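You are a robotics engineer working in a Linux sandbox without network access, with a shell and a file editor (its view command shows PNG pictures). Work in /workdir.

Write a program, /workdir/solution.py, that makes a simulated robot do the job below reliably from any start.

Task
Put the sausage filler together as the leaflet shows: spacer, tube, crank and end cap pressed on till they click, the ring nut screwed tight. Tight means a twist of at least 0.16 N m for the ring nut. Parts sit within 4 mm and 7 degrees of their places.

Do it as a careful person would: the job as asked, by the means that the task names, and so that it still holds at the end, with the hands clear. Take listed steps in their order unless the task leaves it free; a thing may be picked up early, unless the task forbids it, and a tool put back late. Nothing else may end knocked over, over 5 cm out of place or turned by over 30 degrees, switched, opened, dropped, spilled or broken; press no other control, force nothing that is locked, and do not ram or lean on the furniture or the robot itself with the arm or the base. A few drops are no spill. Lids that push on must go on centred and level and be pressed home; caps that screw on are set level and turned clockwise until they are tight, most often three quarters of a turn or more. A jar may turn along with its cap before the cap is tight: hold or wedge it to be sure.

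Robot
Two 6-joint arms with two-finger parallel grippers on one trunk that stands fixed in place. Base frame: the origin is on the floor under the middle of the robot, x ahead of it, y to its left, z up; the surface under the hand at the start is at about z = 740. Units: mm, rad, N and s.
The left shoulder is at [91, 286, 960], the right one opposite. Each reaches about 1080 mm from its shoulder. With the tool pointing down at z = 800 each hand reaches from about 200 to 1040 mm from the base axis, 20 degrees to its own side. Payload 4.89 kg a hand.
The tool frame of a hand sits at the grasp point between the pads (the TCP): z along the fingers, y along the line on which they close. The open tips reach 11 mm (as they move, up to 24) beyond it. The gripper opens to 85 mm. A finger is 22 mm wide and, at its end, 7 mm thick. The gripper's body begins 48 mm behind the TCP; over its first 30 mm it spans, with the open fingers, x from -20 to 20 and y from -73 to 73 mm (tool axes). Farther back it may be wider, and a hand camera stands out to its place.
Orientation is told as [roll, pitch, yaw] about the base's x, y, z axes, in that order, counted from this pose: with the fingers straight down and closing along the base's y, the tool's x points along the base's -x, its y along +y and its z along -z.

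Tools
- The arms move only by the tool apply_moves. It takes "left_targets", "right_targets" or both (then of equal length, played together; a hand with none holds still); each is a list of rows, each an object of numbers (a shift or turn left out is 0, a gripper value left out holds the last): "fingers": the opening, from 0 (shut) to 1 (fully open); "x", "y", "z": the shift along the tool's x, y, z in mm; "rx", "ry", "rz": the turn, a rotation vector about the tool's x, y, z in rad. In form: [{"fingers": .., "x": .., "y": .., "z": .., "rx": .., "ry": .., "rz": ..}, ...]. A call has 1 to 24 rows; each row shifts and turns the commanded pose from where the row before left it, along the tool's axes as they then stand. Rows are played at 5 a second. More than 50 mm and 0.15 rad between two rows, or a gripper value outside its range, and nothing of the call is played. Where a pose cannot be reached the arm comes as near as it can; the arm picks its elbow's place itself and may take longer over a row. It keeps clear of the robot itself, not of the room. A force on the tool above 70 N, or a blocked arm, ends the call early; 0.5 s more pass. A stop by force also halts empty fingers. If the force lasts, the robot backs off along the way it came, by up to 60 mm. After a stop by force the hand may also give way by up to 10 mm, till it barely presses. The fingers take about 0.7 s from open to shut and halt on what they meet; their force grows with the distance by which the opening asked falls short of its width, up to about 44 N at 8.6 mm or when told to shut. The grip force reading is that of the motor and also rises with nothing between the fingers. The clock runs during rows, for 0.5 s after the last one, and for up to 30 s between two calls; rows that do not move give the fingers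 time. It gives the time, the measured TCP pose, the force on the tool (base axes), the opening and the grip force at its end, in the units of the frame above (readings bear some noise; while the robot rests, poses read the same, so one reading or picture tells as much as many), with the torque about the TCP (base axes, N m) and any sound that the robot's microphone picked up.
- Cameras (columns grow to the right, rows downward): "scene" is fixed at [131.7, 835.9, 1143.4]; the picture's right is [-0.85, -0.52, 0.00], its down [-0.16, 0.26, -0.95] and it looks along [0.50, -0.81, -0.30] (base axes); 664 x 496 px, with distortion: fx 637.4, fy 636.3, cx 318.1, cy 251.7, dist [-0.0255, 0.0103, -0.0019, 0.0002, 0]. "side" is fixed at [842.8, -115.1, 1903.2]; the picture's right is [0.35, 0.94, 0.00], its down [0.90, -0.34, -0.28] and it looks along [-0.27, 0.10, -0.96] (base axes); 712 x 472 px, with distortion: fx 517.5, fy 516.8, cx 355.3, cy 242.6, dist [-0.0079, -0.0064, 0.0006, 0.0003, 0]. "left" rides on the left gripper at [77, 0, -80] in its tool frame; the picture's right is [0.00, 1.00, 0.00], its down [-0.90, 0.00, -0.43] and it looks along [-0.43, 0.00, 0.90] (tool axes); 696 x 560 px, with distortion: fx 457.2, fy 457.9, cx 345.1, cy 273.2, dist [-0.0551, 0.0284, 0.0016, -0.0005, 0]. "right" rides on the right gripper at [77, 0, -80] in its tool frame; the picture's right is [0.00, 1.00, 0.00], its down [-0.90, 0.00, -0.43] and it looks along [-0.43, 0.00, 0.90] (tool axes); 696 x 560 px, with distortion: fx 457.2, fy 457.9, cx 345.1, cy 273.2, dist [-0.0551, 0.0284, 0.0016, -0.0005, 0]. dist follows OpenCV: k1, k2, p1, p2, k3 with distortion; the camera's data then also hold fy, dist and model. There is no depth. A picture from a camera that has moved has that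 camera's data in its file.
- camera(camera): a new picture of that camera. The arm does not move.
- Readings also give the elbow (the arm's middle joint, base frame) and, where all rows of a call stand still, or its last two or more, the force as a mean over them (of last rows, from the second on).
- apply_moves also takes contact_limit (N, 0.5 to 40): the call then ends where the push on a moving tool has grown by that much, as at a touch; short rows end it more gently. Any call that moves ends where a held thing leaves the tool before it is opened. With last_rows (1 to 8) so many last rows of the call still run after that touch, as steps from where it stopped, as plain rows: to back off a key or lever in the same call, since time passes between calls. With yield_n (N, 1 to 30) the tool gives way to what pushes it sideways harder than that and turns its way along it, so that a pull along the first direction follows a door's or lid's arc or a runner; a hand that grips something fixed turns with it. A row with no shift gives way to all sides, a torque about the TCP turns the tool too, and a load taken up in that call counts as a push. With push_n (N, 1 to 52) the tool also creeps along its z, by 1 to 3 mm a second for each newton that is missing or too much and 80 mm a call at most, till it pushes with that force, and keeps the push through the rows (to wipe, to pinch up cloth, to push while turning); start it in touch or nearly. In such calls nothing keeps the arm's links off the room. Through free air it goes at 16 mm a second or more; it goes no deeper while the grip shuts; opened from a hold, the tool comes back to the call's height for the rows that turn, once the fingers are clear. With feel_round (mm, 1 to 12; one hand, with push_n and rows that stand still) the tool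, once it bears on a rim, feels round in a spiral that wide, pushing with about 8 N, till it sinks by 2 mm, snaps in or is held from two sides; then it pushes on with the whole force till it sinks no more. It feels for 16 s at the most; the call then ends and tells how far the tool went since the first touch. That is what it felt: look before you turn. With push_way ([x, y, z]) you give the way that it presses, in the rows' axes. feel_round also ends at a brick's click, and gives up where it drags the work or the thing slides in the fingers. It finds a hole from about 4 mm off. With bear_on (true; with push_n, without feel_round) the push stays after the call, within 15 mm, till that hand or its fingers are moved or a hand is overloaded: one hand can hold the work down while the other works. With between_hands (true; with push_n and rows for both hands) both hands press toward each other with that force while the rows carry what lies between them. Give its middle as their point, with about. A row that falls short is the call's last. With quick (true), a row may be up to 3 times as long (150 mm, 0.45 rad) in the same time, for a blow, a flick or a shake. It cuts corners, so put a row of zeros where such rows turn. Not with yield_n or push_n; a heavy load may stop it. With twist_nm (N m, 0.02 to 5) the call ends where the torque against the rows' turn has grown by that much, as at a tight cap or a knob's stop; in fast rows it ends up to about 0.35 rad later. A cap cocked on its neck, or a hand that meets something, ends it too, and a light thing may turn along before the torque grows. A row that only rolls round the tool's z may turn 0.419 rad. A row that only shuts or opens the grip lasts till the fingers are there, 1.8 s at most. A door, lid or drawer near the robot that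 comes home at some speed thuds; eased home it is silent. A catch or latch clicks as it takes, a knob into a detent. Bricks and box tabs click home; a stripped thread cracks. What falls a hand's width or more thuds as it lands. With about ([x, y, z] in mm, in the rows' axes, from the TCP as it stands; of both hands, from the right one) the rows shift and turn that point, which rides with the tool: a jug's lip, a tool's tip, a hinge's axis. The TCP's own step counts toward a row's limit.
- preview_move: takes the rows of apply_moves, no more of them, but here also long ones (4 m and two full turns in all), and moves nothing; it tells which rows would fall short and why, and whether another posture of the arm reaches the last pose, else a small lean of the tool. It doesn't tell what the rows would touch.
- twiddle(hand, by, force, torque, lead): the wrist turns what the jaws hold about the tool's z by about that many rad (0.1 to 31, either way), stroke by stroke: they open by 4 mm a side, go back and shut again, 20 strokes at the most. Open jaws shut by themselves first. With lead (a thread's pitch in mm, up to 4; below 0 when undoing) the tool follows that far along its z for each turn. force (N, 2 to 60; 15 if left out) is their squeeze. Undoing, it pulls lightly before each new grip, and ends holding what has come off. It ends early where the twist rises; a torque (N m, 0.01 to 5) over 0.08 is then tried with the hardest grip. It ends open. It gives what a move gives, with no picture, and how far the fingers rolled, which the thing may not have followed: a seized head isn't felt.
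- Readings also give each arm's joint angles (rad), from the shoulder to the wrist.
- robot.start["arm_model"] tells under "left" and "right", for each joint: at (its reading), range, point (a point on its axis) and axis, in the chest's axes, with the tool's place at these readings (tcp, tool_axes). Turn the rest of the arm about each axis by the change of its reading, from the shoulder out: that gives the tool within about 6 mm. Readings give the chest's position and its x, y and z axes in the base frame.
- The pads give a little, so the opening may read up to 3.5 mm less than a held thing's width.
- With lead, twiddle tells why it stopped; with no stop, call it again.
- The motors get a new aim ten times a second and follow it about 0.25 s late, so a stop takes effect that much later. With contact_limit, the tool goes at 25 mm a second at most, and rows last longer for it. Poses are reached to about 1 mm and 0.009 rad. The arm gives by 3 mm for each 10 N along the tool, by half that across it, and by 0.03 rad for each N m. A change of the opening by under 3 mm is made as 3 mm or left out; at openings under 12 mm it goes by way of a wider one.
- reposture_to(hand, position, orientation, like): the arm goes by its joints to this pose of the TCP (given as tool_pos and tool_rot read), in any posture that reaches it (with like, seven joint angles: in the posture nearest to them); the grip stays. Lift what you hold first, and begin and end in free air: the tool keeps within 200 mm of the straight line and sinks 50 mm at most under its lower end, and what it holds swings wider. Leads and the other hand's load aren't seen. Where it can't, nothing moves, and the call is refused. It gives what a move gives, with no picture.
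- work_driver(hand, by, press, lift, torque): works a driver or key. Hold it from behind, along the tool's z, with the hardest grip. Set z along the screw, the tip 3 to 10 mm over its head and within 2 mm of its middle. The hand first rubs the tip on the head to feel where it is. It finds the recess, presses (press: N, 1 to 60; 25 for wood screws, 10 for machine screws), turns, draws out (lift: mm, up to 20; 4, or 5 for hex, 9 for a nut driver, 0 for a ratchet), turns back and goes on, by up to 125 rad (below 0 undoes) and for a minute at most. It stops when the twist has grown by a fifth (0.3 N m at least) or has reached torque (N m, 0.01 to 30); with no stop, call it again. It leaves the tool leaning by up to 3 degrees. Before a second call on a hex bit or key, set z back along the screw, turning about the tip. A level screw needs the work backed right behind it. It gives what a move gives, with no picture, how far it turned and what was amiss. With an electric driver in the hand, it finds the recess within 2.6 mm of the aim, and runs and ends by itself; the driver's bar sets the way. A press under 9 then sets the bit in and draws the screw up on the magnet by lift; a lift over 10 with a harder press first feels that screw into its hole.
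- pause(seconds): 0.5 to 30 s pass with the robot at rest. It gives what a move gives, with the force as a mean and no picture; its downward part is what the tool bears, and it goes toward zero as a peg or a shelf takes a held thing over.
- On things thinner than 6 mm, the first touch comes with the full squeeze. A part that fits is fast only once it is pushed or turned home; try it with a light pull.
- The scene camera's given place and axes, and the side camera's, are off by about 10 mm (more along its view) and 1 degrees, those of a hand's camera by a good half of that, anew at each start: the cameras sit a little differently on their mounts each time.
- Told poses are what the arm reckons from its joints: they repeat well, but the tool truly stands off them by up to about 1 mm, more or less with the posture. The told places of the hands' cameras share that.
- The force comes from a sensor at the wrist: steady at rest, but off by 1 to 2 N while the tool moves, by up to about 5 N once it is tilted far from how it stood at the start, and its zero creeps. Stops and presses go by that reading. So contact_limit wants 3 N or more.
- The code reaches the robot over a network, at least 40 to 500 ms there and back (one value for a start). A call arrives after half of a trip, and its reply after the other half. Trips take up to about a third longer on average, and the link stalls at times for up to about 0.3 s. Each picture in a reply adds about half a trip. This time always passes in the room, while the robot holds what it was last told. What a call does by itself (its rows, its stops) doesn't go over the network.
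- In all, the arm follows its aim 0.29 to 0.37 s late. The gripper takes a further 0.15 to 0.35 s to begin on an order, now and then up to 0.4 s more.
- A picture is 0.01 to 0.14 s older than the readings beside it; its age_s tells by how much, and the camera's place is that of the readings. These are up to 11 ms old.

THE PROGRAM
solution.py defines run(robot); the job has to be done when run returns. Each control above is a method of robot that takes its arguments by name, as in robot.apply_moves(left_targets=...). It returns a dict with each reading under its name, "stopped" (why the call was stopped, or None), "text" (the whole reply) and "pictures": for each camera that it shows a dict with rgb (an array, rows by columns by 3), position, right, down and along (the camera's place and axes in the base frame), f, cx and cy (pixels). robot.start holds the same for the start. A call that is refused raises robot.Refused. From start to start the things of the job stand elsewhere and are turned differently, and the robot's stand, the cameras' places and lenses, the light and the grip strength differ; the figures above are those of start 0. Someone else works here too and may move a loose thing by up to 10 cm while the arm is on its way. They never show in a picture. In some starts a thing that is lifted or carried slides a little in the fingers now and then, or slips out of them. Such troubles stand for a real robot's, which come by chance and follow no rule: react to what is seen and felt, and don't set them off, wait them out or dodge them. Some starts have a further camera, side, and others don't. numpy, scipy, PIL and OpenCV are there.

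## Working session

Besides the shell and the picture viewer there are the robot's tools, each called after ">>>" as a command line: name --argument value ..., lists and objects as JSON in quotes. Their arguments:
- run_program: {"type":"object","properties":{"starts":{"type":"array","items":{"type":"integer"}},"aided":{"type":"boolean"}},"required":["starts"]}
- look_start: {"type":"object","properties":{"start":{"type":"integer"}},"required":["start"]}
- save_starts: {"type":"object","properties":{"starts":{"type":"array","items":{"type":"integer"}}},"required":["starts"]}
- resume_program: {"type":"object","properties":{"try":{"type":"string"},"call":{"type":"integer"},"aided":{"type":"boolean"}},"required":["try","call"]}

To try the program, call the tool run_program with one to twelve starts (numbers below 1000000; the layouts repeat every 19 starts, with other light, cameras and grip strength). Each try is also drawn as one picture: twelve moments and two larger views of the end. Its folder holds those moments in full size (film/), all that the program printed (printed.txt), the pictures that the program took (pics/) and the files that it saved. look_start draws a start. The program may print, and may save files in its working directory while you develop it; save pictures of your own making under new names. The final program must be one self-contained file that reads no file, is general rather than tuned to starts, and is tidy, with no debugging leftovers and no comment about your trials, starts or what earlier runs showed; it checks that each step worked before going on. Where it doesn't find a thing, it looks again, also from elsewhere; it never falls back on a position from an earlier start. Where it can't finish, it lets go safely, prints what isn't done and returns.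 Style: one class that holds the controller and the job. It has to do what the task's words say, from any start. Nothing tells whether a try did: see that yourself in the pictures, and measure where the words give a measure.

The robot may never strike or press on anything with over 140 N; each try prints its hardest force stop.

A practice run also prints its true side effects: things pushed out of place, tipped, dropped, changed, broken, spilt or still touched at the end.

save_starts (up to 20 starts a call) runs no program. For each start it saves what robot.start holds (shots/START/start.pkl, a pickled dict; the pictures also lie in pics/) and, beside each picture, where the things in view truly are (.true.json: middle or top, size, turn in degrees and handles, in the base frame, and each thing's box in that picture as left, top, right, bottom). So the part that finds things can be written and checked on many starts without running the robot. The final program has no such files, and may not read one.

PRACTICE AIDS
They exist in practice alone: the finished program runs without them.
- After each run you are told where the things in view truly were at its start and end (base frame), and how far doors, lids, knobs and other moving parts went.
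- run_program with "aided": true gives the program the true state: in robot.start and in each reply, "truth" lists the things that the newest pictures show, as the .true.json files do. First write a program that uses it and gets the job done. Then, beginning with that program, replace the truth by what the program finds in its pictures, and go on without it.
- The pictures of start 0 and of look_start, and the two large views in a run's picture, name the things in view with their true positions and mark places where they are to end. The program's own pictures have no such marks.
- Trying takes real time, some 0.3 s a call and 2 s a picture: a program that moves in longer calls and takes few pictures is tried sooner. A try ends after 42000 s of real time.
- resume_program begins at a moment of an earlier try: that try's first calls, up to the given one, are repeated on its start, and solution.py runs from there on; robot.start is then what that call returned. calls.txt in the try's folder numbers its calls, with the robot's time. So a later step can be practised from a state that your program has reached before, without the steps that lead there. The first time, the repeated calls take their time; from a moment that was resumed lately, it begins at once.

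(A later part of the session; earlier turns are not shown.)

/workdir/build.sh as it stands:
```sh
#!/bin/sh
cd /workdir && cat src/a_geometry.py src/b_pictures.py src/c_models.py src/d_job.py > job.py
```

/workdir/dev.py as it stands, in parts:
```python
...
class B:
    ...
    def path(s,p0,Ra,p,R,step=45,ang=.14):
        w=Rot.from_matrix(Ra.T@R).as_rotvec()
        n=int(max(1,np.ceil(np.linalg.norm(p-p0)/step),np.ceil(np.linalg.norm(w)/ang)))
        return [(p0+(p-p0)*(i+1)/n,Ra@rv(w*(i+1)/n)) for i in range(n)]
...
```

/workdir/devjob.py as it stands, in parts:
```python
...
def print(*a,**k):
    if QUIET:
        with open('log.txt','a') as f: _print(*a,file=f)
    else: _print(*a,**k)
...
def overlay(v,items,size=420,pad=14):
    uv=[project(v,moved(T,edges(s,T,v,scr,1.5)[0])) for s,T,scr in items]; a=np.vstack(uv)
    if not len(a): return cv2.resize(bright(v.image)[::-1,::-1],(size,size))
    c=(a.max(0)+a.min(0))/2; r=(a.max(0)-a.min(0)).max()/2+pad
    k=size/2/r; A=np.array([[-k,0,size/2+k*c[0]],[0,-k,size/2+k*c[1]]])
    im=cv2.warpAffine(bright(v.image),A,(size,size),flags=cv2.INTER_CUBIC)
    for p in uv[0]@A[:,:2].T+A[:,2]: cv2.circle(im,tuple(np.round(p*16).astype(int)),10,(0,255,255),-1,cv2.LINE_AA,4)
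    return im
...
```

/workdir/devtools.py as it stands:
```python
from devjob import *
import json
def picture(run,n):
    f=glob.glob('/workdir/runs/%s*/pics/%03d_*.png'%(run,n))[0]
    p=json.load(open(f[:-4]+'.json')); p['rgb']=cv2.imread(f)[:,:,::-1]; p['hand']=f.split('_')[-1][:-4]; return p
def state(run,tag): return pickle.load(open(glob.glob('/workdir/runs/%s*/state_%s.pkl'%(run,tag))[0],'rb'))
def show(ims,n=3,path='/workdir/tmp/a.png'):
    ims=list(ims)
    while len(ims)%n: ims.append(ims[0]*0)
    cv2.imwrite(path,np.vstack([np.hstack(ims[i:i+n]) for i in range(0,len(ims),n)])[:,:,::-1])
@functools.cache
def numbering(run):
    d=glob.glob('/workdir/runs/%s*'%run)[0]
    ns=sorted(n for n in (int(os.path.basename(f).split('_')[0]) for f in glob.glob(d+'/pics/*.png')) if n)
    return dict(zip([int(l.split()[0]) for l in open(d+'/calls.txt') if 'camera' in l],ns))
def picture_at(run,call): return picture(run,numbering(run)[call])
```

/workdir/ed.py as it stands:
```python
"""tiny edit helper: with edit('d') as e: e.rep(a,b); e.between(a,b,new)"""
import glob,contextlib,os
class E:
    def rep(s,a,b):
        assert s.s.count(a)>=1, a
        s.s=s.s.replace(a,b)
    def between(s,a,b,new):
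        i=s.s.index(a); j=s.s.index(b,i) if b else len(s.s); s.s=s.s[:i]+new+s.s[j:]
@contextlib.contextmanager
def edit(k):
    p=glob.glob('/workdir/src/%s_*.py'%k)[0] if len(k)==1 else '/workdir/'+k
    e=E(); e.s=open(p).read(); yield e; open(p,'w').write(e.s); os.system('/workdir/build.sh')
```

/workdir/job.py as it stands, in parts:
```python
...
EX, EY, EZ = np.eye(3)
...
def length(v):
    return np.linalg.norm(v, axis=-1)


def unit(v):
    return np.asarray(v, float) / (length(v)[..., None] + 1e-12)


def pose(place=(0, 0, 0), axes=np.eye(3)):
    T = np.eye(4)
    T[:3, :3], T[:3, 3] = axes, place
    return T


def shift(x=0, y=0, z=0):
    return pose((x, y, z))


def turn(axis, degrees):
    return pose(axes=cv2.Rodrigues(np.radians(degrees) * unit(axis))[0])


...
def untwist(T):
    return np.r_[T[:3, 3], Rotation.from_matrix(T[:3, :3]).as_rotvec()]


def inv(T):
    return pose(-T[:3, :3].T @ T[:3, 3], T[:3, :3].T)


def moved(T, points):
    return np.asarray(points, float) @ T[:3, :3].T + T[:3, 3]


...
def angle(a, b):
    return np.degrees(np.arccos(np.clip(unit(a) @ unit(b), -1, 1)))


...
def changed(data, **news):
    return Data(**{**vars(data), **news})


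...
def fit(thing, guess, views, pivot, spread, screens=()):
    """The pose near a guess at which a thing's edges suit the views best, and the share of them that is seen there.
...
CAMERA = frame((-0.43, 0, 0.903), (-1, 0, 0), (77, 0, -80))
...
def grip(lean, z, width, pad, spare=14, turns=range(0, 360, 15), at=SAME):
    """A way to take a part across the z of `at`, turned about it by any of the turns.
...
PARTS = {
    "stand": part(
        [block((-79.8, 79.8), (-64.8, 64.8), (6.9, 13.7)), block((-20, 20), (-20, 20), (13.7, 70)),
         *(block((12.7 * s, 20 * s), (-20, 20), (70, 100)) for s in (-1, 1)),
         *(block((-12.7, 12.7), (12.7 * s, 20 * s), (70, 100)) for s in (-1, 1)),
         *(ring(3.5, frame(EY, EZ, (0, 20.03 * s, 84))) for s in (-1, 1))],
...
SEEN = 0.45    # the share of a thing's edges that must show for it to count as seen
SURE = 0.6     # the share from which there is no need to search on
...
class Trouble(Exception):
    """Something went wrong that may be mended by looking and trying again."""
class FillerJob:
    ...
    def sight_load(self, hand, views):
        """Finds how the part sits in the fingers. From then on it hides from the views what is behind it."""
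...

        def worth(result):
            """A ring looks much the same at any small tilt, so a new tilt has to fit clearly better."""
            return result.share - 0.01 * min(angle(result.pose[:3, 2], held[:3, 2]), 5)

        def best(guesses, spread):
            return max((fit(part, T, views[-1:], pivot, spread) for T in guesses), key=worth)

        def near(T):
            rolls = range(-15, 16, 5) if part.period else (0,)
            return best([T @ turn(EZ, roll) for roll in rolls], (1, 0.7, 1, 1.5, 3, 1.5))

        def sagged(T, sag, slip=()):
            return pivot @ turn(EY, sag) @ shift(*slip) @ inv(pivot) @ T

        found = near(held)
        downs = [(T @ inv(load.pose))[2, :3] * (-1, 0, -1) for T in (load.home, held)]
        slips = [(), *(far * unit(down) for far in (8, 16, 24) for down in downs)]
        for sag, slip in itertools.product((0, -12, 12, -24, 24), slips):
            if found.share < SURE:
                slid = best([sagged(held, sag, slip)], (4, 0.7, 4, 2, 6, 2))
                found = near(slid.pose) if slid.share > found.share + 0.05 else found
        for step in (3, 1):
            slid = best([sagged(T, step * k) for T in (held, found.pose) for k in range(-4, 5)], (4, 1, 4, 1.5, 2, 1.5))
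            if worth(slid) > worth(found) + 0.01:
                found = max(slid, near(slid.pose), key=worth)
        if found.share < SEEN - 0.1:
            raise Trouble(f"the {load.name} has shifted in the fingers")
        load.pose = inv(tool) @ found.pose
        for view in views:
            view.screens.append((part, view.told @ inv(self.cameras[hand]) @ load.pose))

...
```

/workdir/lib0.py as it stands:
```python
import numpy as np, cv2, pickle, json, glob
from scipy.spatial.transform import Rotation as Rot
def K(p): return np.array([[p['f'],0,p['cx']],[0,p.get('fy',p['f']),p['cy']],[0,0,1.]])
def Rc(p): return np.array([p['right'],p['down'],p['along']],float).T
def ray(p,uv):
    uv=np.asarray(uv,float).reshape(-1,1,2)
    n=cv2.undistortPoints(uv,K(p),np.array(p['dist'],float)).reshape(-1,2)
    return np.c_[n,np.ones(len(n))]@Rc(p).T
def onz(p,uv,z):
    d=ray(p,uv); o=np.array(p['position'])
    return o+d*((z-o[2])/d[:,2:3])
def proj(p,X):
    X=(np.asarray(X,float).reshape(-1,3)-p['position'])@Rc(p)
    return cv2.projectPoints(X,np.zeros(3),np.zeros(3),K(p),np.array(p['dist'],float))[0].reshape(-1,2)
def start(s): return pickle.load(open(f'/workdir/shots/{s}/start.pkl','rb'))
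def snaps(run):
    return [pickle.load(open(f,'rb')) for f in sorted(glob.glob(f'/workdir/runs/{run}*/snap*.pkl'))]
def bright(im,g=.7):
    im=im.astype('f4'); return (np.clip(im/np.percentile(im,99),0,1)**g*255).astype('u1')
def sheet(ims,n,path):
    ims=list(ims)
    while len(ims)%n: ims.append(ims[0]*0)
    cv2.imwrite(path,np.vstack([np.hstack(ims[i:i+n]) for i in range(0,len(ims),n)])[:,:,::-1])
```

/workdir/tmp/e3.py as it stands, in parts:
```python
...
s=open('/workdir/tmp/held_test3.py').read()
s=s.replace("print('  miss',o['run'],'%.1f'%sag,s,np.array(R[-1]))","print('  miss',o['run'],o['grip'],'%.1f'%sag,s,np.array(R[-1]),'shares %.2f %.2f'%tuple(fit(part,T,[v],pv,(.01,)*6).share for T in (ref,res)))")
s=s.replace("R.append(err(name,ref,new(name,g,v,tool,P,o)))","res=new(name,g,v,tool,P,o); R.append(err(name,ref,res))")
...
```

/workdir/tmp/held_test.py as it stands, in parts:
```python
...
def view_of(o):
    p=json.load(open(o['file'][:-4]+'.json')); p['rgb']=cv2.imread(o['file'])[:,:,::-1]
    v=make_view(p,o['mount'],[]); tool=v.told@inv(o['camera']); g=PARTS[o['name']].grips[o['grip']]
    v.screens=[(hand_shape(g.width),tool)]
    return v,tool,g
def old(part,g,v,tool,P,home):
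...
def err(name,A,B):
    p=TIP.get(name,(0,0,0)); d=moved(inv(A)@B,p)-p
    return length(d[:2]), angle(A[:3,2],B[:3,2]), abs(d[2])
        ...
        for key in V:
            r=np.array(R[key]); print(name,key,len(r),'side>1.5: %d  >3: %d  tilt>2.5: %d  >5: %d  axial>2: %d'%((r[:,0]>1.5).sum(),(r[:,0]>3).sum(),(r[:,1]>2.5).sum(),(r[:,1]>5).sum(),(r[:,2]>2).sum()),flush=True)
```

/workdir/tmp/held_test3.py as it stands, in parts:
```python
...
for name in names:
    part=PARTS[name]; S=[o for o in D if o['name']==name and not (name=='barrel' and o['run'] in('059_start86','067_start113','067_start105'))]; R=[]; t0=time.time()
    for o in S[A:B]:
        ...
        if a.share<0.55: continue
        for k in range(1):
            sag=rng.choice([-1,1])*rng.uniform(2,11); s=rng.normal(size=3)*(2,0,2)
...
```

```bash
cd /workdir && grep -A14 "OFFER auger" runs/072_start123/log.txt | cut -c1-160; cat > tmp/held_show2.py <<'EOF'
import sys; sys.path.insert(0,'/workdir/tmp')
from held_test import *
import job
from devjob import overlay, _fit
job.fit=_fit
from devtools import show
def new(name,g,v,tool,P,o):
    load=Data(name=name,grip=g,pose=P,home=tool@P); me=Data(loads={'h':load},cameras={'h':o['camera']})
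    FillerJob.sight_load(me,'h',[changed(v,screens=list(v.screens))]); return tool@load.pose
top=[];bot=[]
for name,run in zip(sys.argv[1::2],sys.argv[2::2]):
    o=next(o for o in D if o['name']==name and o['run']==run); part=PARTS[name]
    v,tool,g=view_of(o); P0=inv(g.tool)
    a=old(part,g,v,tool,P0,tool@P0).pose; b=new(name,g,v,tool,P0,o)
    pv=pose(moved(tool@P0,g.point),tool[:3,:3])
    for f in (a,b):
        d=untwist(inv(pv)@f@inv(tool@P0)@pv); print(run,d[:3],np.degrees(d[3:]))
    top.append(overlay(v,[(part,a,[])],440)); bot.append(overlay(v,[(part,b,[])],440))
show(top+bot,len(top))
EOF
./py tmp/held_show2.py auger 072_start123 crank 059_start91 crank 065_start102
```

```text
#141 t291 OFFER auger
  fit186 auger share 0.69 d [ 0.84 -0.01  0.3 ] [0.   0.08 0.16] mid [593.12  37.15 947.11] swell 0.001 0.1s
  fit187 filler share 0.65 d [ 0.57  0.23 -0.2 ] [ 0.02 -0.   -0.79] mid [659.91  -3.86 874.28] swell 0.001 0.1s
#147 t302 SLIDE auger
  gap 50.2
#149 t311 RELEASE left
#151 t314 SHOVE auger
#151 t314 TOUCH left auger 50.2110612935092
  #157 t328.2 l 24 {'contact_limit': 6} [648.3, 55.7, 880.1] F [0.0, 1.4, 0.3] T [0.07, 0.11, -0.06] w 0.0 stopped in row 24 (left hand): CONTACT 
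  went 50.7
  gap -0.5
== saved auger call 158 t 329.5
#158 t330 PUT_ON spacer
#158 t330 FETCH spacer
#158 t330 TAKE left spacer
072_start123 [ 0.84 -0.03  0.3 ] [0.   0.08 0.18]
072_start123 [ 1.54  0.15 -1.77] [ 0.01 -1.54 -0.04]
059_start91 [-0.04 -0.06  0.18] [ 7.1   0.03 -7.19]
059_start91 [-2.61  0.26  2.38] [ 6.74 -2.1  -8.05]
065_start102 [ 0.72 -0.06  0.87] [ 3.27 -0.88 -5.23]
065_start102 [-0.25  0.03  2.63] [ 2.63  0.95 -5.75]
```

View /workdir/tmp/a.png

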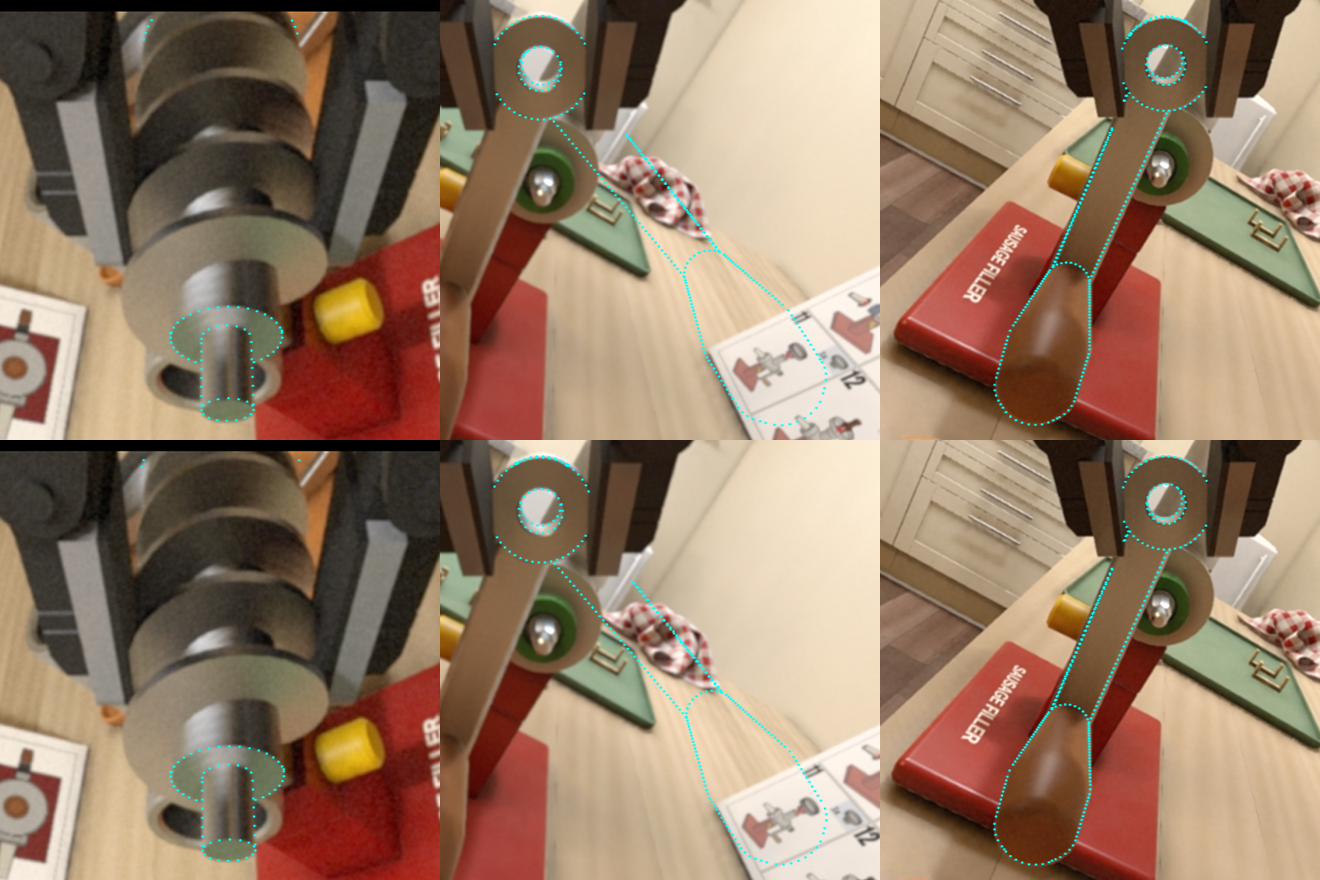

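```bash
cd /workdir && cat > tmp/e6.py <<'EOF'
from ed import *
with edit('d') as e:
    e.between('''        def worth(result):
            """A ring''','''        def best(guesses''','''        def worth(result):
            """One view leaves tilt and distance in doubt, so a new pose has to fit clearly better."""
            slip = length(moved(result.pose, load.grip.point) - pivot[:3, 3])
            return result.share - 0.01 * min(slip + angle(result.pose[:3, 2], held[:3, 2]), 6)

''')
    e.rep("if worth(slid) > worth(found) + 0.01:","if worth(slid) > worth(found) + 0.015:")
EOF
./py tmp/e6.py; awk 'length>120' job.py; (./py tmp/held_test3.py 0 40 barrel "lock pin" tube > tmp/h1.txt 2>&1 &) ; ./py tmp/held_test3.py 0 40 auger crank "ring nut" 2>&1 | grep -v "miss.* 0 .*shares" > tmp/h2.txt ; for i in $(seq 8); do pgrep -f held_test3 >/dev/null || break; sleep 10; done; cat tmp/h1.txt tmp/h2.txt
```

```text
  differs 059_start84 0.76 [2.96 1.36 0.48]
  differs 059_start89 0.75 [3.14 1.41 0.5 ]
barrel 33 side>1.5: 0  >3: 0  tilt>2.5: 0  >5: 0  axial>2: 0 233s
lock pin 36 side>1.5: 0  >3: 0  tilt>2.5: 0  >5: 0  axial>2: 0 95s
tube 37 side>1.5: 0  >3: 0  tilt>2.5: 0  >5: 0  axial>2: 0 121s
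auger 36 side>1.5: 0  >3: 0  tilt>2.5: 0  >5: 0  axial>2: 0 112s
  differs 059_start86 0.56 [0.8  2.44 0.98]
  differs 065_start1032 0.65 [0.27 2.1  0.22]
  differs 072_start119 0.69 [0.74 2.29 1.79]
crank 28 side>1.5: 0  >3: 0  tilt>2.5: 4  >5: 0  axial>2: 6 182s
  differs 060_start93 0.63 [2.79 5.34 1.81]
  differs 060_start94 0.71 [1.86 3.48 1.68]
  differs 060_start97 0.70 [0.85 2.78 0.1 ]
  differs 067_start106 0.73 [1.19 2.48 0.47]
  differs 067_start112 0.69 [2.11 4.15 1.61]
  differs 067_start114 0.64 [2.   3.73 0.83]
  differs 072_start123 0.67 [1.03 3.28 0.1 ]
ring nut 36 side>1.5: 15  >3: 3  tilt>2.5: 20  >5: 9  axial>2: 0 120s
```

```bash
cd /workdir && cat > tmp/held_test4.py <<'EOF'
import sys; sys.path.insert(0,'/workdir/tmp')
from held_test import *
def new(name,g,v,tool,P,o):
    load=Data(name=name,grip=g,pose=P,home=tool@P); me=Data(loads={'h':load},cameras={'h':o['camera']})
    w=changed(v,screens=list(v.screens))
    try: FillerJob.sight_load(me,'h',[w])
    except Trouble: return None
    v.maps=w.maps
    return tool@load.pose
names=sys.argv[3:]; A,B=map(int,sys.argv[1:3]); rng=np.random.default_rng(3)
for name in names:
    part=PARTS[name]; S=[o for o in D if o['name']==name and o['share']>0.58 and not (name=='barrel' and o['run'] in('059_start86','067_start113','067_start105'))]; R=[]; t0=time.time(); lost=0
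    for o in S[A:B]:
        v,tool,g=view_of(o); P0=inv(g.tool); ref=new(name,g,v,tool,P0,o)
        sag=rng.uniform(-14,14); far=rng.uniform(4,22); pv=pose(moved(ref,g.point),tool[:3,:3])
        s=-far*unit(tool[2,:3]*(-1,0,-1))
        P=inv(tool)@pv@turn(EY,sag)@shift(*s)@inv(pv)@ref
        res=new(name,g,v,tool,P,o)
        if res is None: lost+=1; print('  lost',o['run'],'%.1f %.1f'%(sag,far)); continue
        R.append(err(name,ref,res))
        if R[-1][0]>2.5: print('  miss',o['run'],o['grip'],'%.1f %.1f'%(sag,far),np.array(R[-1]),'shares %.2f %.2f'%tuple(fit(part,T,[v],pv,(.01,)*6).share for T in (ref,res)))
    r=np.array(R); print(name,len(r),'lost',lost,'side>1.5: %d  >3: %d  tilt>2.5: %d  >5: %d  axial>2: %d'%((r[:,0]>1.5).sum(),(r[:,0]>3).sum(),(r[:,1]>2.5).sum(),(r[:,1]>5).sum(),(r[:,2]>2).sum()),'%.0fs'%(time.time()-t0),flush=True)
EOF
(./py tmp/held_test4.py 0 24 barrel "lock pin" > tmp/h1.txt 2>&1 &) ; ./py tmp/held_test4.py 0 18 auger tube hopper pusher > tmp/h2.txt 2>&1; for i in $(seq 12); do pgrep -f held_test4 >/dev/null || break; sleep 10; done; cat tmp/h1.txt tmp/h2.txt
```

```text
  miss 060_start99 24 -13.2 16.7 [47.66 22.5   5.98] shares 0.85 0.67
barrel 24 lost 0 side>1.5: 1  >3: 1  tilt>2.5: 1  >5: 1  axial>2: 1 200s
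lock pin 24 lost 0 side>1.5: 0  >3: 0  tilt>2.5: 0  >5: 0  axial>2: 0 70s
  miss 060_start98 0 -13.2 16.7 [67.13 35.47 21.61] shares 0.78 0.63
auger 18 lost 0 side>1.5: 1  >3: 1  tilt>2.5: 1  >5: 1  axial>2: 1 66s
  miss 060_start97 0 -9.0 17.4 [20.05 19.24  3.86] shares 0.81 0.65
tube 18 lost 0 side>1.5: 1  >3: 1  tilt>2.5: 1  >5: 1  axial>2: 1 69s
hopper 18 lost 0 side>1.5: 0  >3: 0  tilt>2.5: 0  >5: 0  axial>2: 0 108s
pusher 18 lost 0 side>1.5: 0  >3: 0  tilt>2.5: 0  >5: 0  axial>2: 0 65s
```

```bash
cd /workdir && cat > tmp/e7.py <<'EOF'
from ed import *
with edit('d') as e:
    e.between('''        found = near(held)
''','''        if found.share < SEEN - 0.1:
            raise Trouble(f"the {load.name} has shifted''','''        found = near(held)
        if found.share < SURE:
            downs = [(T @ inv(load.pose))[2, :3] * (-1, 0, -1) for T in (load.home, held)]
            slips = [(), *(far * unit(down) for far in (8, 16, 24) for down in downs)]
            slid = best([sagged(held, sag, slip) for sag in range(-24, 25, 12) for slip in slips], (4, 0.7, 4, 2, 6, 2))
            found = near(slid.pose) if slid.share > found.share + 0.05 else found
        for sags in (range(-24, 25, 3), range(-2, 3)):
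            slid = best([sagged(T, sag) for T in (held, found.pose) for sag in sags], (4, 1, 4, 1.5, 2, 1.5))
            if worth(slid) > worth(found) + 0.015:
                found = max(slid, near(slid.pose), key=worth)
''')
EOF
./py tmp/e7.py; awk 'length>120' job.py; (./py tmp/held_test4.py 0 24 barrel "lock pin" > tmp/h1.txt 2>&1 &) ; ./py tmp/held_test4.py 0 18 auger tube spacer > tmp/h2.txt 2>&1; for i in $(seq 16); do pgrep -f held_test4 >/dev/null || break; sleep 10; done; cat tmp/h1.txt tmp/h2.txt
```

```text
  miss 060_start95 24 -14.0 21.5 [52.4  24.97  8.18] shares 0.83 0.63
  miss 065_start1008 24 4.5 20.8 [11.42  5.13  1.05] shares 0.85 0.69
barrel 24 lost 0 side>1.5: 2  >3: 2  tilt>2.5: 2  >5: 2  axial>2: 1 285s
lock pin 24 lost 0 side>1.5: 0  >3: 0  tilt>2.5: 0  >5: 0  axial>2: 0 117s
  miss 060_start94 0 -14.0 21.5 [72.64 36.72 24.27] shares 0.82 0.69
auger 18 lost 0 side>1.5: 1  >3: 1  tilt>2.5: 1  >5: 1  axial>2: 1 94s
tube 18 lost 0 side>1.5: 0  >3: 0  tilt>2.5: 0  >5: 0  axial>2: 0 100s
spacer 18 lost 0 side>1.5: 0  >3: 0  tilt>2.5: 0  >5: 0  axial>2: 0 137s
```

```bash
cd /workdir && sed -e 's/for k in range(1):/for k in range(1 if name in ("barrel",) else 0):/' -e 's/r=np.array(R); print/r=np.array(R or [(0,0,0)]); print/' tmp/held_test3.py > tmp/held_test5.py; (./py tmp/held_test5.py 0 40 barrel auger "end cap"  > tmp/h1.txt 2>&1 &) ; ./py tmp/held_test5.py 0 40 "lock pin" spacer tube "ring nut" "thrust collar" hopper pusher > tmp/h2.txt 2>&1; for i in $(seq 6); do pgrep -f held_test5 >/dev/null || break; sleep 10; done; cat tmp/h1.txt tmp/h2.txt
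```

```text
Still running in the background as job /tmp/bash_jobs.1000/d00143cf0692 (pid 24999).
```

```bash
cd /workdir && sleep 30; cat tmp/h1.txt tmp/h2.txt | cut -c1-90; cat > tmp/b135c.py <<'EOF'
import sys; sys.path.insert(0,'/workdir/tmp')
from held_test import *
import glob
mount,_=pickle.load(open('tmp/m135.pkl','rb'))
for n in (122,124,153):
    o=dict(file=glob.glob('runs/074_start135/pics/%d_*.png'%n)[0],mount=mount,camera=CAMERA,name='barrel',grip=36)
    v,tool,g=view_of(o); P=inv(g.tool)
    load=Data(name='barrel',grip=g,pose=P,home=tool@P); t0=time.time()
    FillerJob.sight_load(Data(loads={'h':load},cameras={'h':CAMERA}),'h',[v])
    pv=pose(moved(tool@P,g.point),tool[:3,:3]); d=untwist(inv(pv)@tool@load.pose@inv(tool@P)@pv); print(n,d[:3],np.degrees(d[3:]),'%.1fs'%(time.time()-t0))
EOF
./py tmp/b135c.py; cp job.py solution.py; cp job.py tmp/final_v7.py; rm -rf tmp/src_v7; cp -r src tmp/src_v7
```

```text
  differs 059_start84 0.76 [2.96 1.36 0.48]
  differs 059_start89 0.75 [3.14 1.41 0.5 ]
barrel 33 side>1.5: 0  >3: 0  tilt>2.5: 0  >5: 0  axial>2: 0 365s
auger 1 side>1.5: 0  >3: 0  tilt>2.5: 0  >5: 0  axial>2: 0 83s
  differs 072_start121 0.59 [0.63 2.26 0.28]
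end cap 1 side>1.5: 0  >3: 0  tilt>2.5: 0  >5: 0  axial>2: 0 69s
lock pin 1 side>1.5: 0  >3: 0  tilt>2.5: 0  >5: 0  axial>2: 0 68s
spacer 1 side>1.5: 0  >3: 0  tilt>2.5: 0  >5: 0  axial>2: 0 105s
tube 1 side>1.5: 0  >3: 0  tilt>2.5: 0  >5: 0  axial>2: 0 90s
  differs 060_start93 0.63 [2.79 5.34 1.81]
  differs 060_start94 0.71 [1.86 3.48 1.68]
  differs 060_start97 0.70 [0.85 2.78 0.1 ]
  differs 067_start106 0.73 [1.19 2.48 0.47]
  differs 067_start112 0.69 [2.11 4.15 1.61]
  differs 067_start114 0.64 [2.   3.73 0.83]
  differs 072_start123 0.67 [1.03 3.28 0.1 ]
ring nut 1 side>1.5: 0  >3: 0  tilt>2.5: 0  >5: 0  axial>2: 0 96s
thrust collar 1 side>1.5: 0  >3: 0  tilt>2.5: 0  >5: 0  axial>2: 0 65s
  differs 067_start110 0.63 [1.37 0.89 1.82]
hopper 1 side>1.5: 0  >3: 0  tilt>2.5: 0  >5: 0  axial>2: 0 128s
  differs 067_start105 0.66 [1.07 1.09 0.44]
pusher 1 side>1.5: 0  >3: 0  tilt>2.5: 0  >5: 0  axial>2: 0 78s
122 [-1.1   0.13 -0.62] [-0.09  0.08  0.02] 4.3s
124 [-2.19  0.16 -0.26] [ 0.41  4.   -0.3 ] 5.0s
153 [-2.11  0.16 -0.32] [ 0.39  3.87 -0.27] 4.9s
```

>>> run_program --starts '[135,140,141,142,143,144,145,146]'

```text
start 135: the program ran to its end; ended at 1037 s after 465 calls; force stops 0; side effects: none; picture: runs/076_start135/film.png
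truly, at the start (base frame, mm): filler stand middle [793.0, 40.0, 790.0], turned 9.0 degrees; filler barrel middle [852.0, -189.0, 807.0], turned -90.0 degrees; lock pin middle [654.0, 286.0, 763.0], turned -87.0 degrees; feed auger middle [849.0, 347.0, 767.0], turned 3.0 degrees; thrust collar middle [693.0, -424.0, 745.0], turned 66.0 degrees; feed hopper middle [817.0, -334.0, 768.0], turned 174.0 degrees; meat pusher middle [789.0, -194.0, 789.0], turned -85.0 degrees; star spacer middle [728.0, 393.0, 752.0], turned -157.0 degrees; sausage tube middle [614.0, 339.0, 761.0], turned 175.0 degrees; ring nut middle [716.0, 516.0, 755.0], turned 127.0 degrees; hand crank middle [709.0, -194.0, 756.0], turned 89.0 degrees; end cap middle [729.0, -325.0, 753.0], turned 19.0 degrees; orange tray middle [761.0, -242.0, 755.0], turned -92.0 degrees; green tray middle [744.0, 351.0, 754.0], turned -87.0 degrees
truly, at the end (base frame, mm): filler stand middle [660.0, 6.0, 790.0], turned -90.0 degrees; filler barrel middle [661.0, 2.0, 875.0], turned -87.0 degrees; lock pin middle [653.0, 6.0, 823.0], turned -92.0 degrees; feed auger middle [661.0, -13.0, 867.0], turned 0.0 degrees; thrust collar middle [661.0, -48.0, 866.0], turned 0.0 degrees; feed hopper middle [661.0, -2.0, 944.0], turned -161.0 degrees; meat pusher middle [660.0, -2.0, 943.0], turned -55.0 degrees; star spacer middle [661.0, 48.0, 868.0], turned 0.0 degrees; sausage tube middle [661.0, 87.0, 868.0], turned 180.0 degrees; ring nut middle [661.0, 49.0, 868.0], turned 0.0 degrees; hand crank middle [664.0, -84.0, 831.0], turned 0.0 degrees; end cap middle [661.0, -77.0, 867.0], turned 0.0 degrees; green tray middle [743.0, 351.0, 754.0], turned -87.0 degrees; orange tray middle [761.0, -242.0, 755.0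], turned -92.0 degrees
The filler is put together.

start 140: the program ran to its end; ended at 1172 s after 506 calls; force stops 0; side effects: none; picture: runs/076_start140/film.png
truly, at the start (base frame, mm): filler stand middle [859.0, 65.0, 790.0], turned 31.0 degrees; filler barrel middle [947.0, -199.0, 807.0], turned -89.0 degrees; lock pin middle [753.0, 315.0, 763.0], turned -94.0 degrees; feed auger middle [953.0, 352.0, 767.0], turned -4.0 degrees; thrust collar middle [728.0, -195.0, 749.0], turned 85.0 degrees; feed hopper middle [913.0, -432.0, 764.0], turned 116.0 degrees; meat pusher middle [904.0, -291.0, 789.0], turned 144.0 degrees; star spacer middle [933.0, 464.0, 752.0], turned 119.0 degrees; sausage tube middle [848.0, 373.0, 761.0], turned -52.0 degrees; ring nut middle [775.0, 469.0, 759.0], turned 65.0 degrees; hand crank middle [733.0, -326.0, 756.0], turned -102.0 degrees; end cap middle [900.0, -169.0, 753.0], turned 96.0 degrees
truly, at the end (base frame, mm): filler stand middle [735.0, 0.0, 790.0], turned -90.0 degrees; filler barrel middle [735.0, -4.0, 875.0], turned -91.0 degrees; lock pin middle [725.0, 0.0, 823.0], turned -90.0 degrees; feed auger middle [735.0, -19.0, 867.0], turned 0.0 degrees; thrust collar middle [735.0, -55.0, 866.0], turned 0.0 degrees; feed hopper middle [735.0, -8.0, 944.0], turned 145.0 degrees; meat pusher middle [735.0, -8.0, 943.0], turned 168.0 degrees; star spacer middle [735.0, 42.0, 868.0], turned 180.0 degrees; sausage tube middle [736.0, 81.0, 868.0], turned 180.0 degrees; ring nut middle [735.0, 43.0, 868.0], turned 180.0 degrees; hand crank middle [732.0, -90.0, 831.0], turned -179.0 degrees; end cap middle [735.0, -83.0, 867.0], turned 0.0 degrees; green tray middle [850.0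, 368.0, 754.0], turned -94.0 degrees
Trouble: the tube is not where it was.
The filler is put together.

start 141: the program ran to its end; ended at 1134 s after 453 calls; force stops 0; side effects: none; picture: runs/076_start141/film.png
truly, at the start (base frame, mm): filler stand middle [673.0, -73.0, 790.0], turned -164.0 degrees; filler barrel middle [797.0, -324.0, 807.0], turned -87.0 degrees; lock pin middle [605.0, 164.0, 763.0], turned -93.0 degrees; feed auger middle [805.0, 206.0, 767.0], turned -3.0 degrees; thrust collar middle [572.0, -363.0, 749.0], turned -102.0 degrees; feed hopper middle [796.0, -463.0, 768.0], turned -162.0 degrees; meat pusher middle [686.0, -462.0, 789.0], turned 125.0 degrees; star spacer middle [687.0, 289.0, 752.0], turned -37.0 degrees; sausage tube middle [703.0, 155.0, 782.0], turned -93.0 degrees; ring nut middle [575.0, 291.0, 759.0], turned -175.0 degrees; hand crank middle [683.0, -359.0, 774.0], turned -89.0 degrees; end cap middle [647.0, -562.0, 749.0], turned 48.0 degrees; green tray middle [701.0, 220.0, 754.0], turned -93.0 degrees; orange tray middle [708.0, -382.0, 755.0], turned -89.0 degrees
truly, at the end (base frame, mm): filler stand middle [659.0, -30.0, 790.0], turned -90.0 degrees; filler barrel middle [660.0, -35.0, 875.0], turned -88.0 degrees; lock pin middle [652.0, -31.0, 823.0], turned -90.0 degrees; feed auger middle [660.0, -49.0, 867.0], turned 0.0 degrees; thrust collar middle [661.0, -85.0, 866.0], turned 0.0 degrees; feed hopper middle [660.0, -39.0, 944.0], turned -107.0 degrees; meat pusher middle [661.0, -40.0, 943.0], turned 170.0 degrees; star spacer middle [660.0, 12.0, 868.0], turned 0.0 degrees; sausage tube middle [660.0, 50.0, 868.0], turned 0.0 degrees; ring nut middle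 [660.0, 12.0, 868.0], turned 0.0 degrees; hand crank middle [662.0, -121.0, 831.0], turned 0.0 degrees; end cap middle [661.0, -114.0, 867.0], turned 180.0 degrees; orange tray middle [708.0, -382.0, 755.0], turned -89.0 degrees; green tray middle [701.0, 220.0, 754.0], turned -93.0 degrees
The filler is put together.

start 142: the program ran to its end; ended at 1086 s after 469 calls; force stops 0; side effects: none; picture: runs/076_start142/film.png
truly, at the start (base frame, mm): filler stand middle [722.0, 42.0, 790.0], turned 10.0 degrees; filler barrel middle [797.0, -249.0, 807.0], turned -89.0 degrees; lock pin middle [616.0, 238.0, 763.0], turned -90.0 degrees; feed auger middle [814.0, 288.0, 767.0], turned 0.0 degrees; thrust collar middle [718.0, -303.0, 749.0], turned 111.0 degrees; feed hopper middle [802.0, -373.0, 768.0], turned -90.0 degrees; meat pusher middle [691.0, -411.0, 789.0], turned 136.0 degrees; star spacer middle [733.0, 329.0, 752.0], turned 154.0 degrees; sausage tube middle [741.0, 482.0, 756.0], turned 63.0 degrees; ring nut middle [580.0, 349.0, 759.0], turned -170.0 degrees; hand crank middle [652.0, -315.0, 756.0], turned 30.0 degrees; end cap middle [772.0, -472.0, 749.0], turned -14.0 degrees; green tray middle [709.0, 297.0, 754.0], turned -90.0 degrees; orange tray middle [707.0, -305.0, 755.0], turned -90.0 degrees
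truly, at the end (base frame, mm): filler stand middle [660.0, 0.0, 790.0], turned -90.0 degrees; filler barrel middle [660.0, -5.0, 875.0], turned -88.0 degrees; lock pin middle [652.0, -1.0, 823.0], turned -92.0 degrees; feed auger middle [661.0, -19.0, 867.0], turned 0.0 degrees; thrust collar middle [661.0, -55.0, 866.0], turned 0.0 degrees; feed hopper middle [660.0, -9.0, 944.0], turned -53.0 degrees; meat pusher middle [661.0, -9.0, 943.0], turned 156.0 degrees; star spacer middle [660.0, 42.0, 868.0], turned 180.0 degrees; sausage tube middle [661.0, 80.0, 868.0], turned 180.0 degrees; ring nut middle [660.0, 42.0, 868.0], turned 0.0 degrees; hand crank middle [662.0, -91.0, 831.0], turned 0.0 degrees; end cap middle [660.0, -84.0, 867.0], turned 180.0 degrees; green tray middle [709.0, 297.0, 754.0], turned -90.0 degrees; orange tray middle [707.0, -305.0, 755.0], turned -90.0 degrees
The filler is put together.

start 143: the program ran to its end; ended at 1128 s after 514 calls; force stops 0; side effects: none; picture: runs/076_start143/film.png
truly, at the start (base frame, mm): filler stand middle [748.0, 111.0, 790.0], turned -134.0 degrees; filler barrel middle [843.0, -140.0, 807.0], turned -91.0 degrees; lock pin middle [668.0, 377.0, 763.0], turned -92.0 degrees; feed auger middle [867.0, 422.0, 767.0], turned -2.0 degrees; thrust collar middle [776.0, -119.0, 749.0], turned 143.0 degrees; feed hopper middle [854.0, -374.0, 764.0], turned 8.0 degrees; meat pusher middle [746.0, -380.0, 785.0], turned 117.0 degrees; star spacer middle [748.0, 549.0, 753.0], turned -48.0 degrees; sausage tube middle [793.0, 356.0, 761.0], turned -122.0 degrees; ring nut middle [657.0, 434.0, 759.0], turned 6.0 degrees; hand crank middle [599.0, -268.0, 756.0], turned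 -64.0 degrees; end cap middle [607.0, -142.0, 753.0], turned 40.0 degrees; green tray middle [763.0, 434.0, 754.0], turned -92.0 degrees; orange tray middle [751.0, -193.0, 755.0], turned -92.0 degrees
truly, at the end (base frame, mm): filler stand middle [662.0, 58.0, 790.0], turned -90.0 degrees; filler barrel middle [662.0, 53.0, 875.0], turned -88.0 degrees; lock pin middle [654.0, 57.0, 823.0], turned -92.0 degrees; feed auger middle [663.0, 38.0, 867.0], turned 0.0 degrees; thrust collar middle [663.0, 3.0, 866.0], turned 0.0 degrees; feed hopper middle [662.0, 50.0, 944.0], turned 67.0 degrees; meat pusher middle [662.0, 50.0, 943.0], turned 122.0 degrees; star spacer middle [662.0, 100.0, 868.0], turned -180.0 degrees; sausage tube middle [662.0, 138.0, 868.0], turned -180.0 degrees; ring nut middle [662.0, 100.0, 868.0], turned -180.0 degrees; hand crank middle [665.0, -33.0, 831.0], turned 1.0 degrees; end cap middle [663.0, -26.0, 867.0], turned -180.0 degrees; green tray middle [763.0, 435.0, 754.0], turned -92.0 degrees; orange tray middle [751.0, -189.0, 755.0], turned -93.0 degrees
Trouble: the hopper has slipped out of the fingers.
The filler is put together.

start 144: the program ran to its end; ended at 1143 s after 509 calls; force stops 0; side effects: none; picture: runs/076_start144/film.png
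truly, at the start (base frame, mm): filler stand middle [690.0, 88.0, 790.0], turned 110.0 degrees; filler barrel middle [797.0, -149.0, 807.0], turned -89.0 degrees; lock pin middle [610.0, 324.0, 763.0], turned -85.0 degrees; feed auger middle [802.0, 394.0, 767.0], turned 5.0 degrees; thrust collar middle [562.0, -290.0, 749.0], turned -141.0 degrees; feed hopper middle [726.0, -269.0, 768.0], turned 163.0 degrees; meat pusher middle [613.0, -355.0, 785.0], turned 145.0 degrees; star spacer middle [722.0, 430.0, 752.0], turned -27.0 degrees; sausage tube middle [729.0, 334.0, 761.0], turned -98.0 degrees; ring nut middle [620.0, 417.0, 759.0], turned -60.0 degrees; hand crank middle [592.0, -111.0, 756.0], turned -178.0 degrees; end cap middle [578.0, -241.0, 753.0], turned 88.0 degrees; green tray middle [697.0, 393.0, 754.0], turned -85.0 degrees; orange tray middle [707.0, -205.0, 755.0], turned -90.0 degrees
truly, at the end (base frame, mm): filler stand middle [660.0, 46.0, 790.0], turned -90.0 degrees; filler barrel middle [660.0, 42.0, 875.0], turned -87.0 degrees; lock pin middle [652.0, 46.0, 823.0], turned -92.0 degrees; feed auger middle [661.0, 27.0, 867.0], turned 0.0 degrees; thrust collar middle [661.0, -9.0, 866.0], turned 0.0 degrees; feed hopper middle [660.0, 37.0, 944.0], turned -173.0 degrees; meat pusher middle [661.0, 37.0, 943.0], turned -179.0 degrees; star spacer middle [660.0, 88.0, 868.0], turned -180.0 degrees; sausage tube middle [660.0, 126.0, 868.0], turned -180.0 degrees; ring nut middle [660.0, 89.0, 868.0], turned -180.0 degrees; hand crank middle [664.0, -44.0, 831.0], turned 0.0 degrees; end cap middle [661.0, -37.0, 867.0], turned -180.0 degrees; green tray middle [696.0, 393.0, 754.0], turned -85.0 degrees; orange tray middle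 [707.0, -205.0, 755.0], turned -90.0 degrees
Trouble: the tube is not where it was.
The filler is put together.

start 145: the program ran to its end; ended at 1038 s after 477 calls; force stops 0; side effects: none; picture: runs/076_start145/film.png
truly, at the start (base frame, mm): filler stand middle [659.0, -23.0, 790.0], turned 43.0 degrees; filler barrel middle [796.0, -226.0, 807.0], turned -88.0 degrees; lock pin middle [599.0, 230.0, 763.0], turned -91.0 degrees; feed auger middle [798.0, 276.0, 767.0], turned -1.0 degrees; thrust collar middle [567.0, -367.0, 749.0], turned 143.0 degrees; feed hopper middle [804.0, -464.0, 764.0], turned 56.0 degrees; meat pusher middle [674.0, -371.0, 789.0], turned 172.0 degrees; star spacer middle [710.0, 320.0, 752.0], turned 79.0 degrees; sausage tube middle [697.0, 222.0, 782.0], turned -91.0 degrees; ring nut middle [693.0, 478.0, 755.0], turned -142.0 degrees; hand crank middle [648.0, -285.0, 756.0], turned 27.0 degrees; end cap middle [674.0, -452.0, 749.0], turned -129.0 degrees; green tray middle [693.0, 287.0, 754.0], turned -91.0 degrees; orange tray middle [706.0, -284.0, 755.0], turned -89.0 degrees
truly, at the end (base frame, mm): filler stand middle [661.0, -2.0, 790.0], turned -90.0 degrees; filler barrel middle [661.0, -6.0, 875.0], turned -88.0 degrees; lock pin middle [653.0, -2.0, 823.0], turned -90.0 degrees; feed auger middle [662.0, -20.0, 867.0], turned 0.0 degrees; thrust collar middle [662.0, -56.0, 866.0], turned 0.0 degrees; feed hopper middle [661.0, -10.0, 944.0], turned 79.0 degrees; meat pusher middle [662.0, -11.0, 943.0], turned -174.0 degrees; star spacer middle [661.0, 40.0, 868.0], turned -180.0 degrees; sausage tube middle [661.0, 79.0, 868.0], turned 0.0 degrees; ring nut middle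 [661.0, 41.0, 868.0], turned 0.0 degrees; hand crank middle [663.0, -91.0, 831.0], turned 0.0 degrees; end cap middle [662.0, -84.0, 867.0], turned 0.0 degrees; green tray middle [692.0, 286.0, 754.0], turned -91.0 degrees; orange tray middle [706.0, -284.0, 755.0], turned -89.0 degrees
The filler is put together.

start 146: the program ran to its end; ended at 1133 s after 520 calls; force stops 0; side effects: none; picture: runs/076_start146/film.png
truly, at the start (base frame, mm): filler stand middle [550.0, -39.0, 790.0], turned -100.0 degrees; filler barrel middle [747.0, -249.0, 807.0], turned -89.0 degrees; lock pin middle [541.0, 282.0, 763.0], turned -92.0 degrees; feed auger middle [740.0, 326.0, 767.0], turned -2.0 degrees; thrust collar middle [580.0, -392.0, 749.0], turned -93.0 degrees; feed hopper middle [736.0, -470.0, 764.0], turned 179.0 degrees; meat pusher middle [587.0, -485.0, 785.0], turned 98.0 degrees; star spacer middle [635.0, 373.0, 752.0], turned 0.0 degrees; sausage tube middle [661.0, 307.0, 761.0], turned 74.0 degrees; ring nut middle [546.0, 366.0, 759.0], turned 134.0 degrees; hand crank middle [658.0, -224.0, 756.0], turned 96.0 degrees; end cap middle [602.0, -268.0, 753.0], turned -52.0 degrees; green tray middle [636.0, 339.0, 754.0], turned -92.0 degrees; orange tray middle [657.0, -305.0, 755.0], turned -90.0 degrees; napkin middle [874.0, 576.0, 765.0], its own corners [[912.0, 621.0, 741.0], [751.0, 593.0, 748.0], [905.0, 506.0, 776.0], [996.0, 531.0, 742.0]], 21% lying open
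truly, at the end (base frame, mm): filler stand middle [660.0, -1.0, 790.0], turned -90.0 degrees; filler barrel middle [660.0, -5.0, 875.0], turned -88.0 degrees; lock pin middle [652.0, -1.0, 823.0], turned -90.0 degrees; feed auger middle [661.0, -20.0, 867.0], turned 0.0 degrees; thrust collar middle [661.0, -56.0, 866.0], turned 0.0 degrees; feed hopper middle [660.0, -9.0, 944.0], turned -146.0 degrees; meat pusher middle [661.0, -10.0, 943.0], turned 148.0 degrees; star spacer middle [660.0, 42.0, 868.0], turned -180.0 degrees; sausage tube middle [660.0, 80.0, 868.0], turned 0.0 degrees; ring nut middle [660.0, 42.0, 868.0], turned 0.0 degrees; hand crank middle [662.0, -91.0, 831.0], turned 0.0 degrees; end cap middle [661.0, -84.0, 867.0], turned -180.0 degrees; green tray middle [636.0, 339.0, 754.0], turned -92.0 degrees; orange tray middle [657.0, -305.0, 755.0], turned -90.0 degrees
Trouble: the tube is not where it was.
Trouble: the ring nut is not where it was.
The filler is put together.
```

```bash
cd /workdir && cmp solution.py tmp/final_v7.py && echo "solution.py = v7" && cat tmp/ends.py && ./py tmp/ends.py 076_start135 076_start140 076_start141 076_start142 076_start143 076_start144 076_start145 076_start146
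```

```text
solution.py = v7
import glob,cv2,sys,numpy as np
ims=[]
for r in sys.argv[1:]:
  for d in sorted(glob.glob('/workdir/runs/%s_*'%r)):
    im=cv2.imread(sorted(glob.glob(d+'/film/*.png'))[-1]); im=cv2.resize(im,(400,300),interpolation=cv2.INTER_AREA)
    cv2.putText(im,d.split('start')[-1],(5,22),0,.8,(0,255,255),2); ims.append(im)
while len(ims)%4: ims.append(ims[0]*0)
cv2.imwrite('/workdir/tmp/a.png',np.vstack([np.hstack(ims[i:i+4]) for i in range(0,len(ims),4)]))Traceback (most recent call last):
  File "/workdir/tmp/ends.py", line 8, in <module>
    cv2.imwrite('/workdir/tmp/a.png',np.vstack([np.hstack(ims[i:i+4]) for i in range(0,len(ims),4)]))
                                     ~~~~~~~~~^^^^^^^^^^^^^^^^^^^^^^^^^^^^^^^^^^^^^^^^^^^^^^^^^^^^^^
    return _nx.concatenate(arrs, 0, dtype=dtype, casting=casting)
           ~~~~~~~~~~~~~~~^^^^^^^^^^^^^^^^^^^^^^^^^^^^^^^^^^^^^^^
ValueError: need at least one array to concatenate
```

View /workdir/tmp/a.png

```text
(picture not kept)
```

```bash
cd /workdir && ./py tmp/ends.py 076 && echo drawn
```

```text
drawn
```

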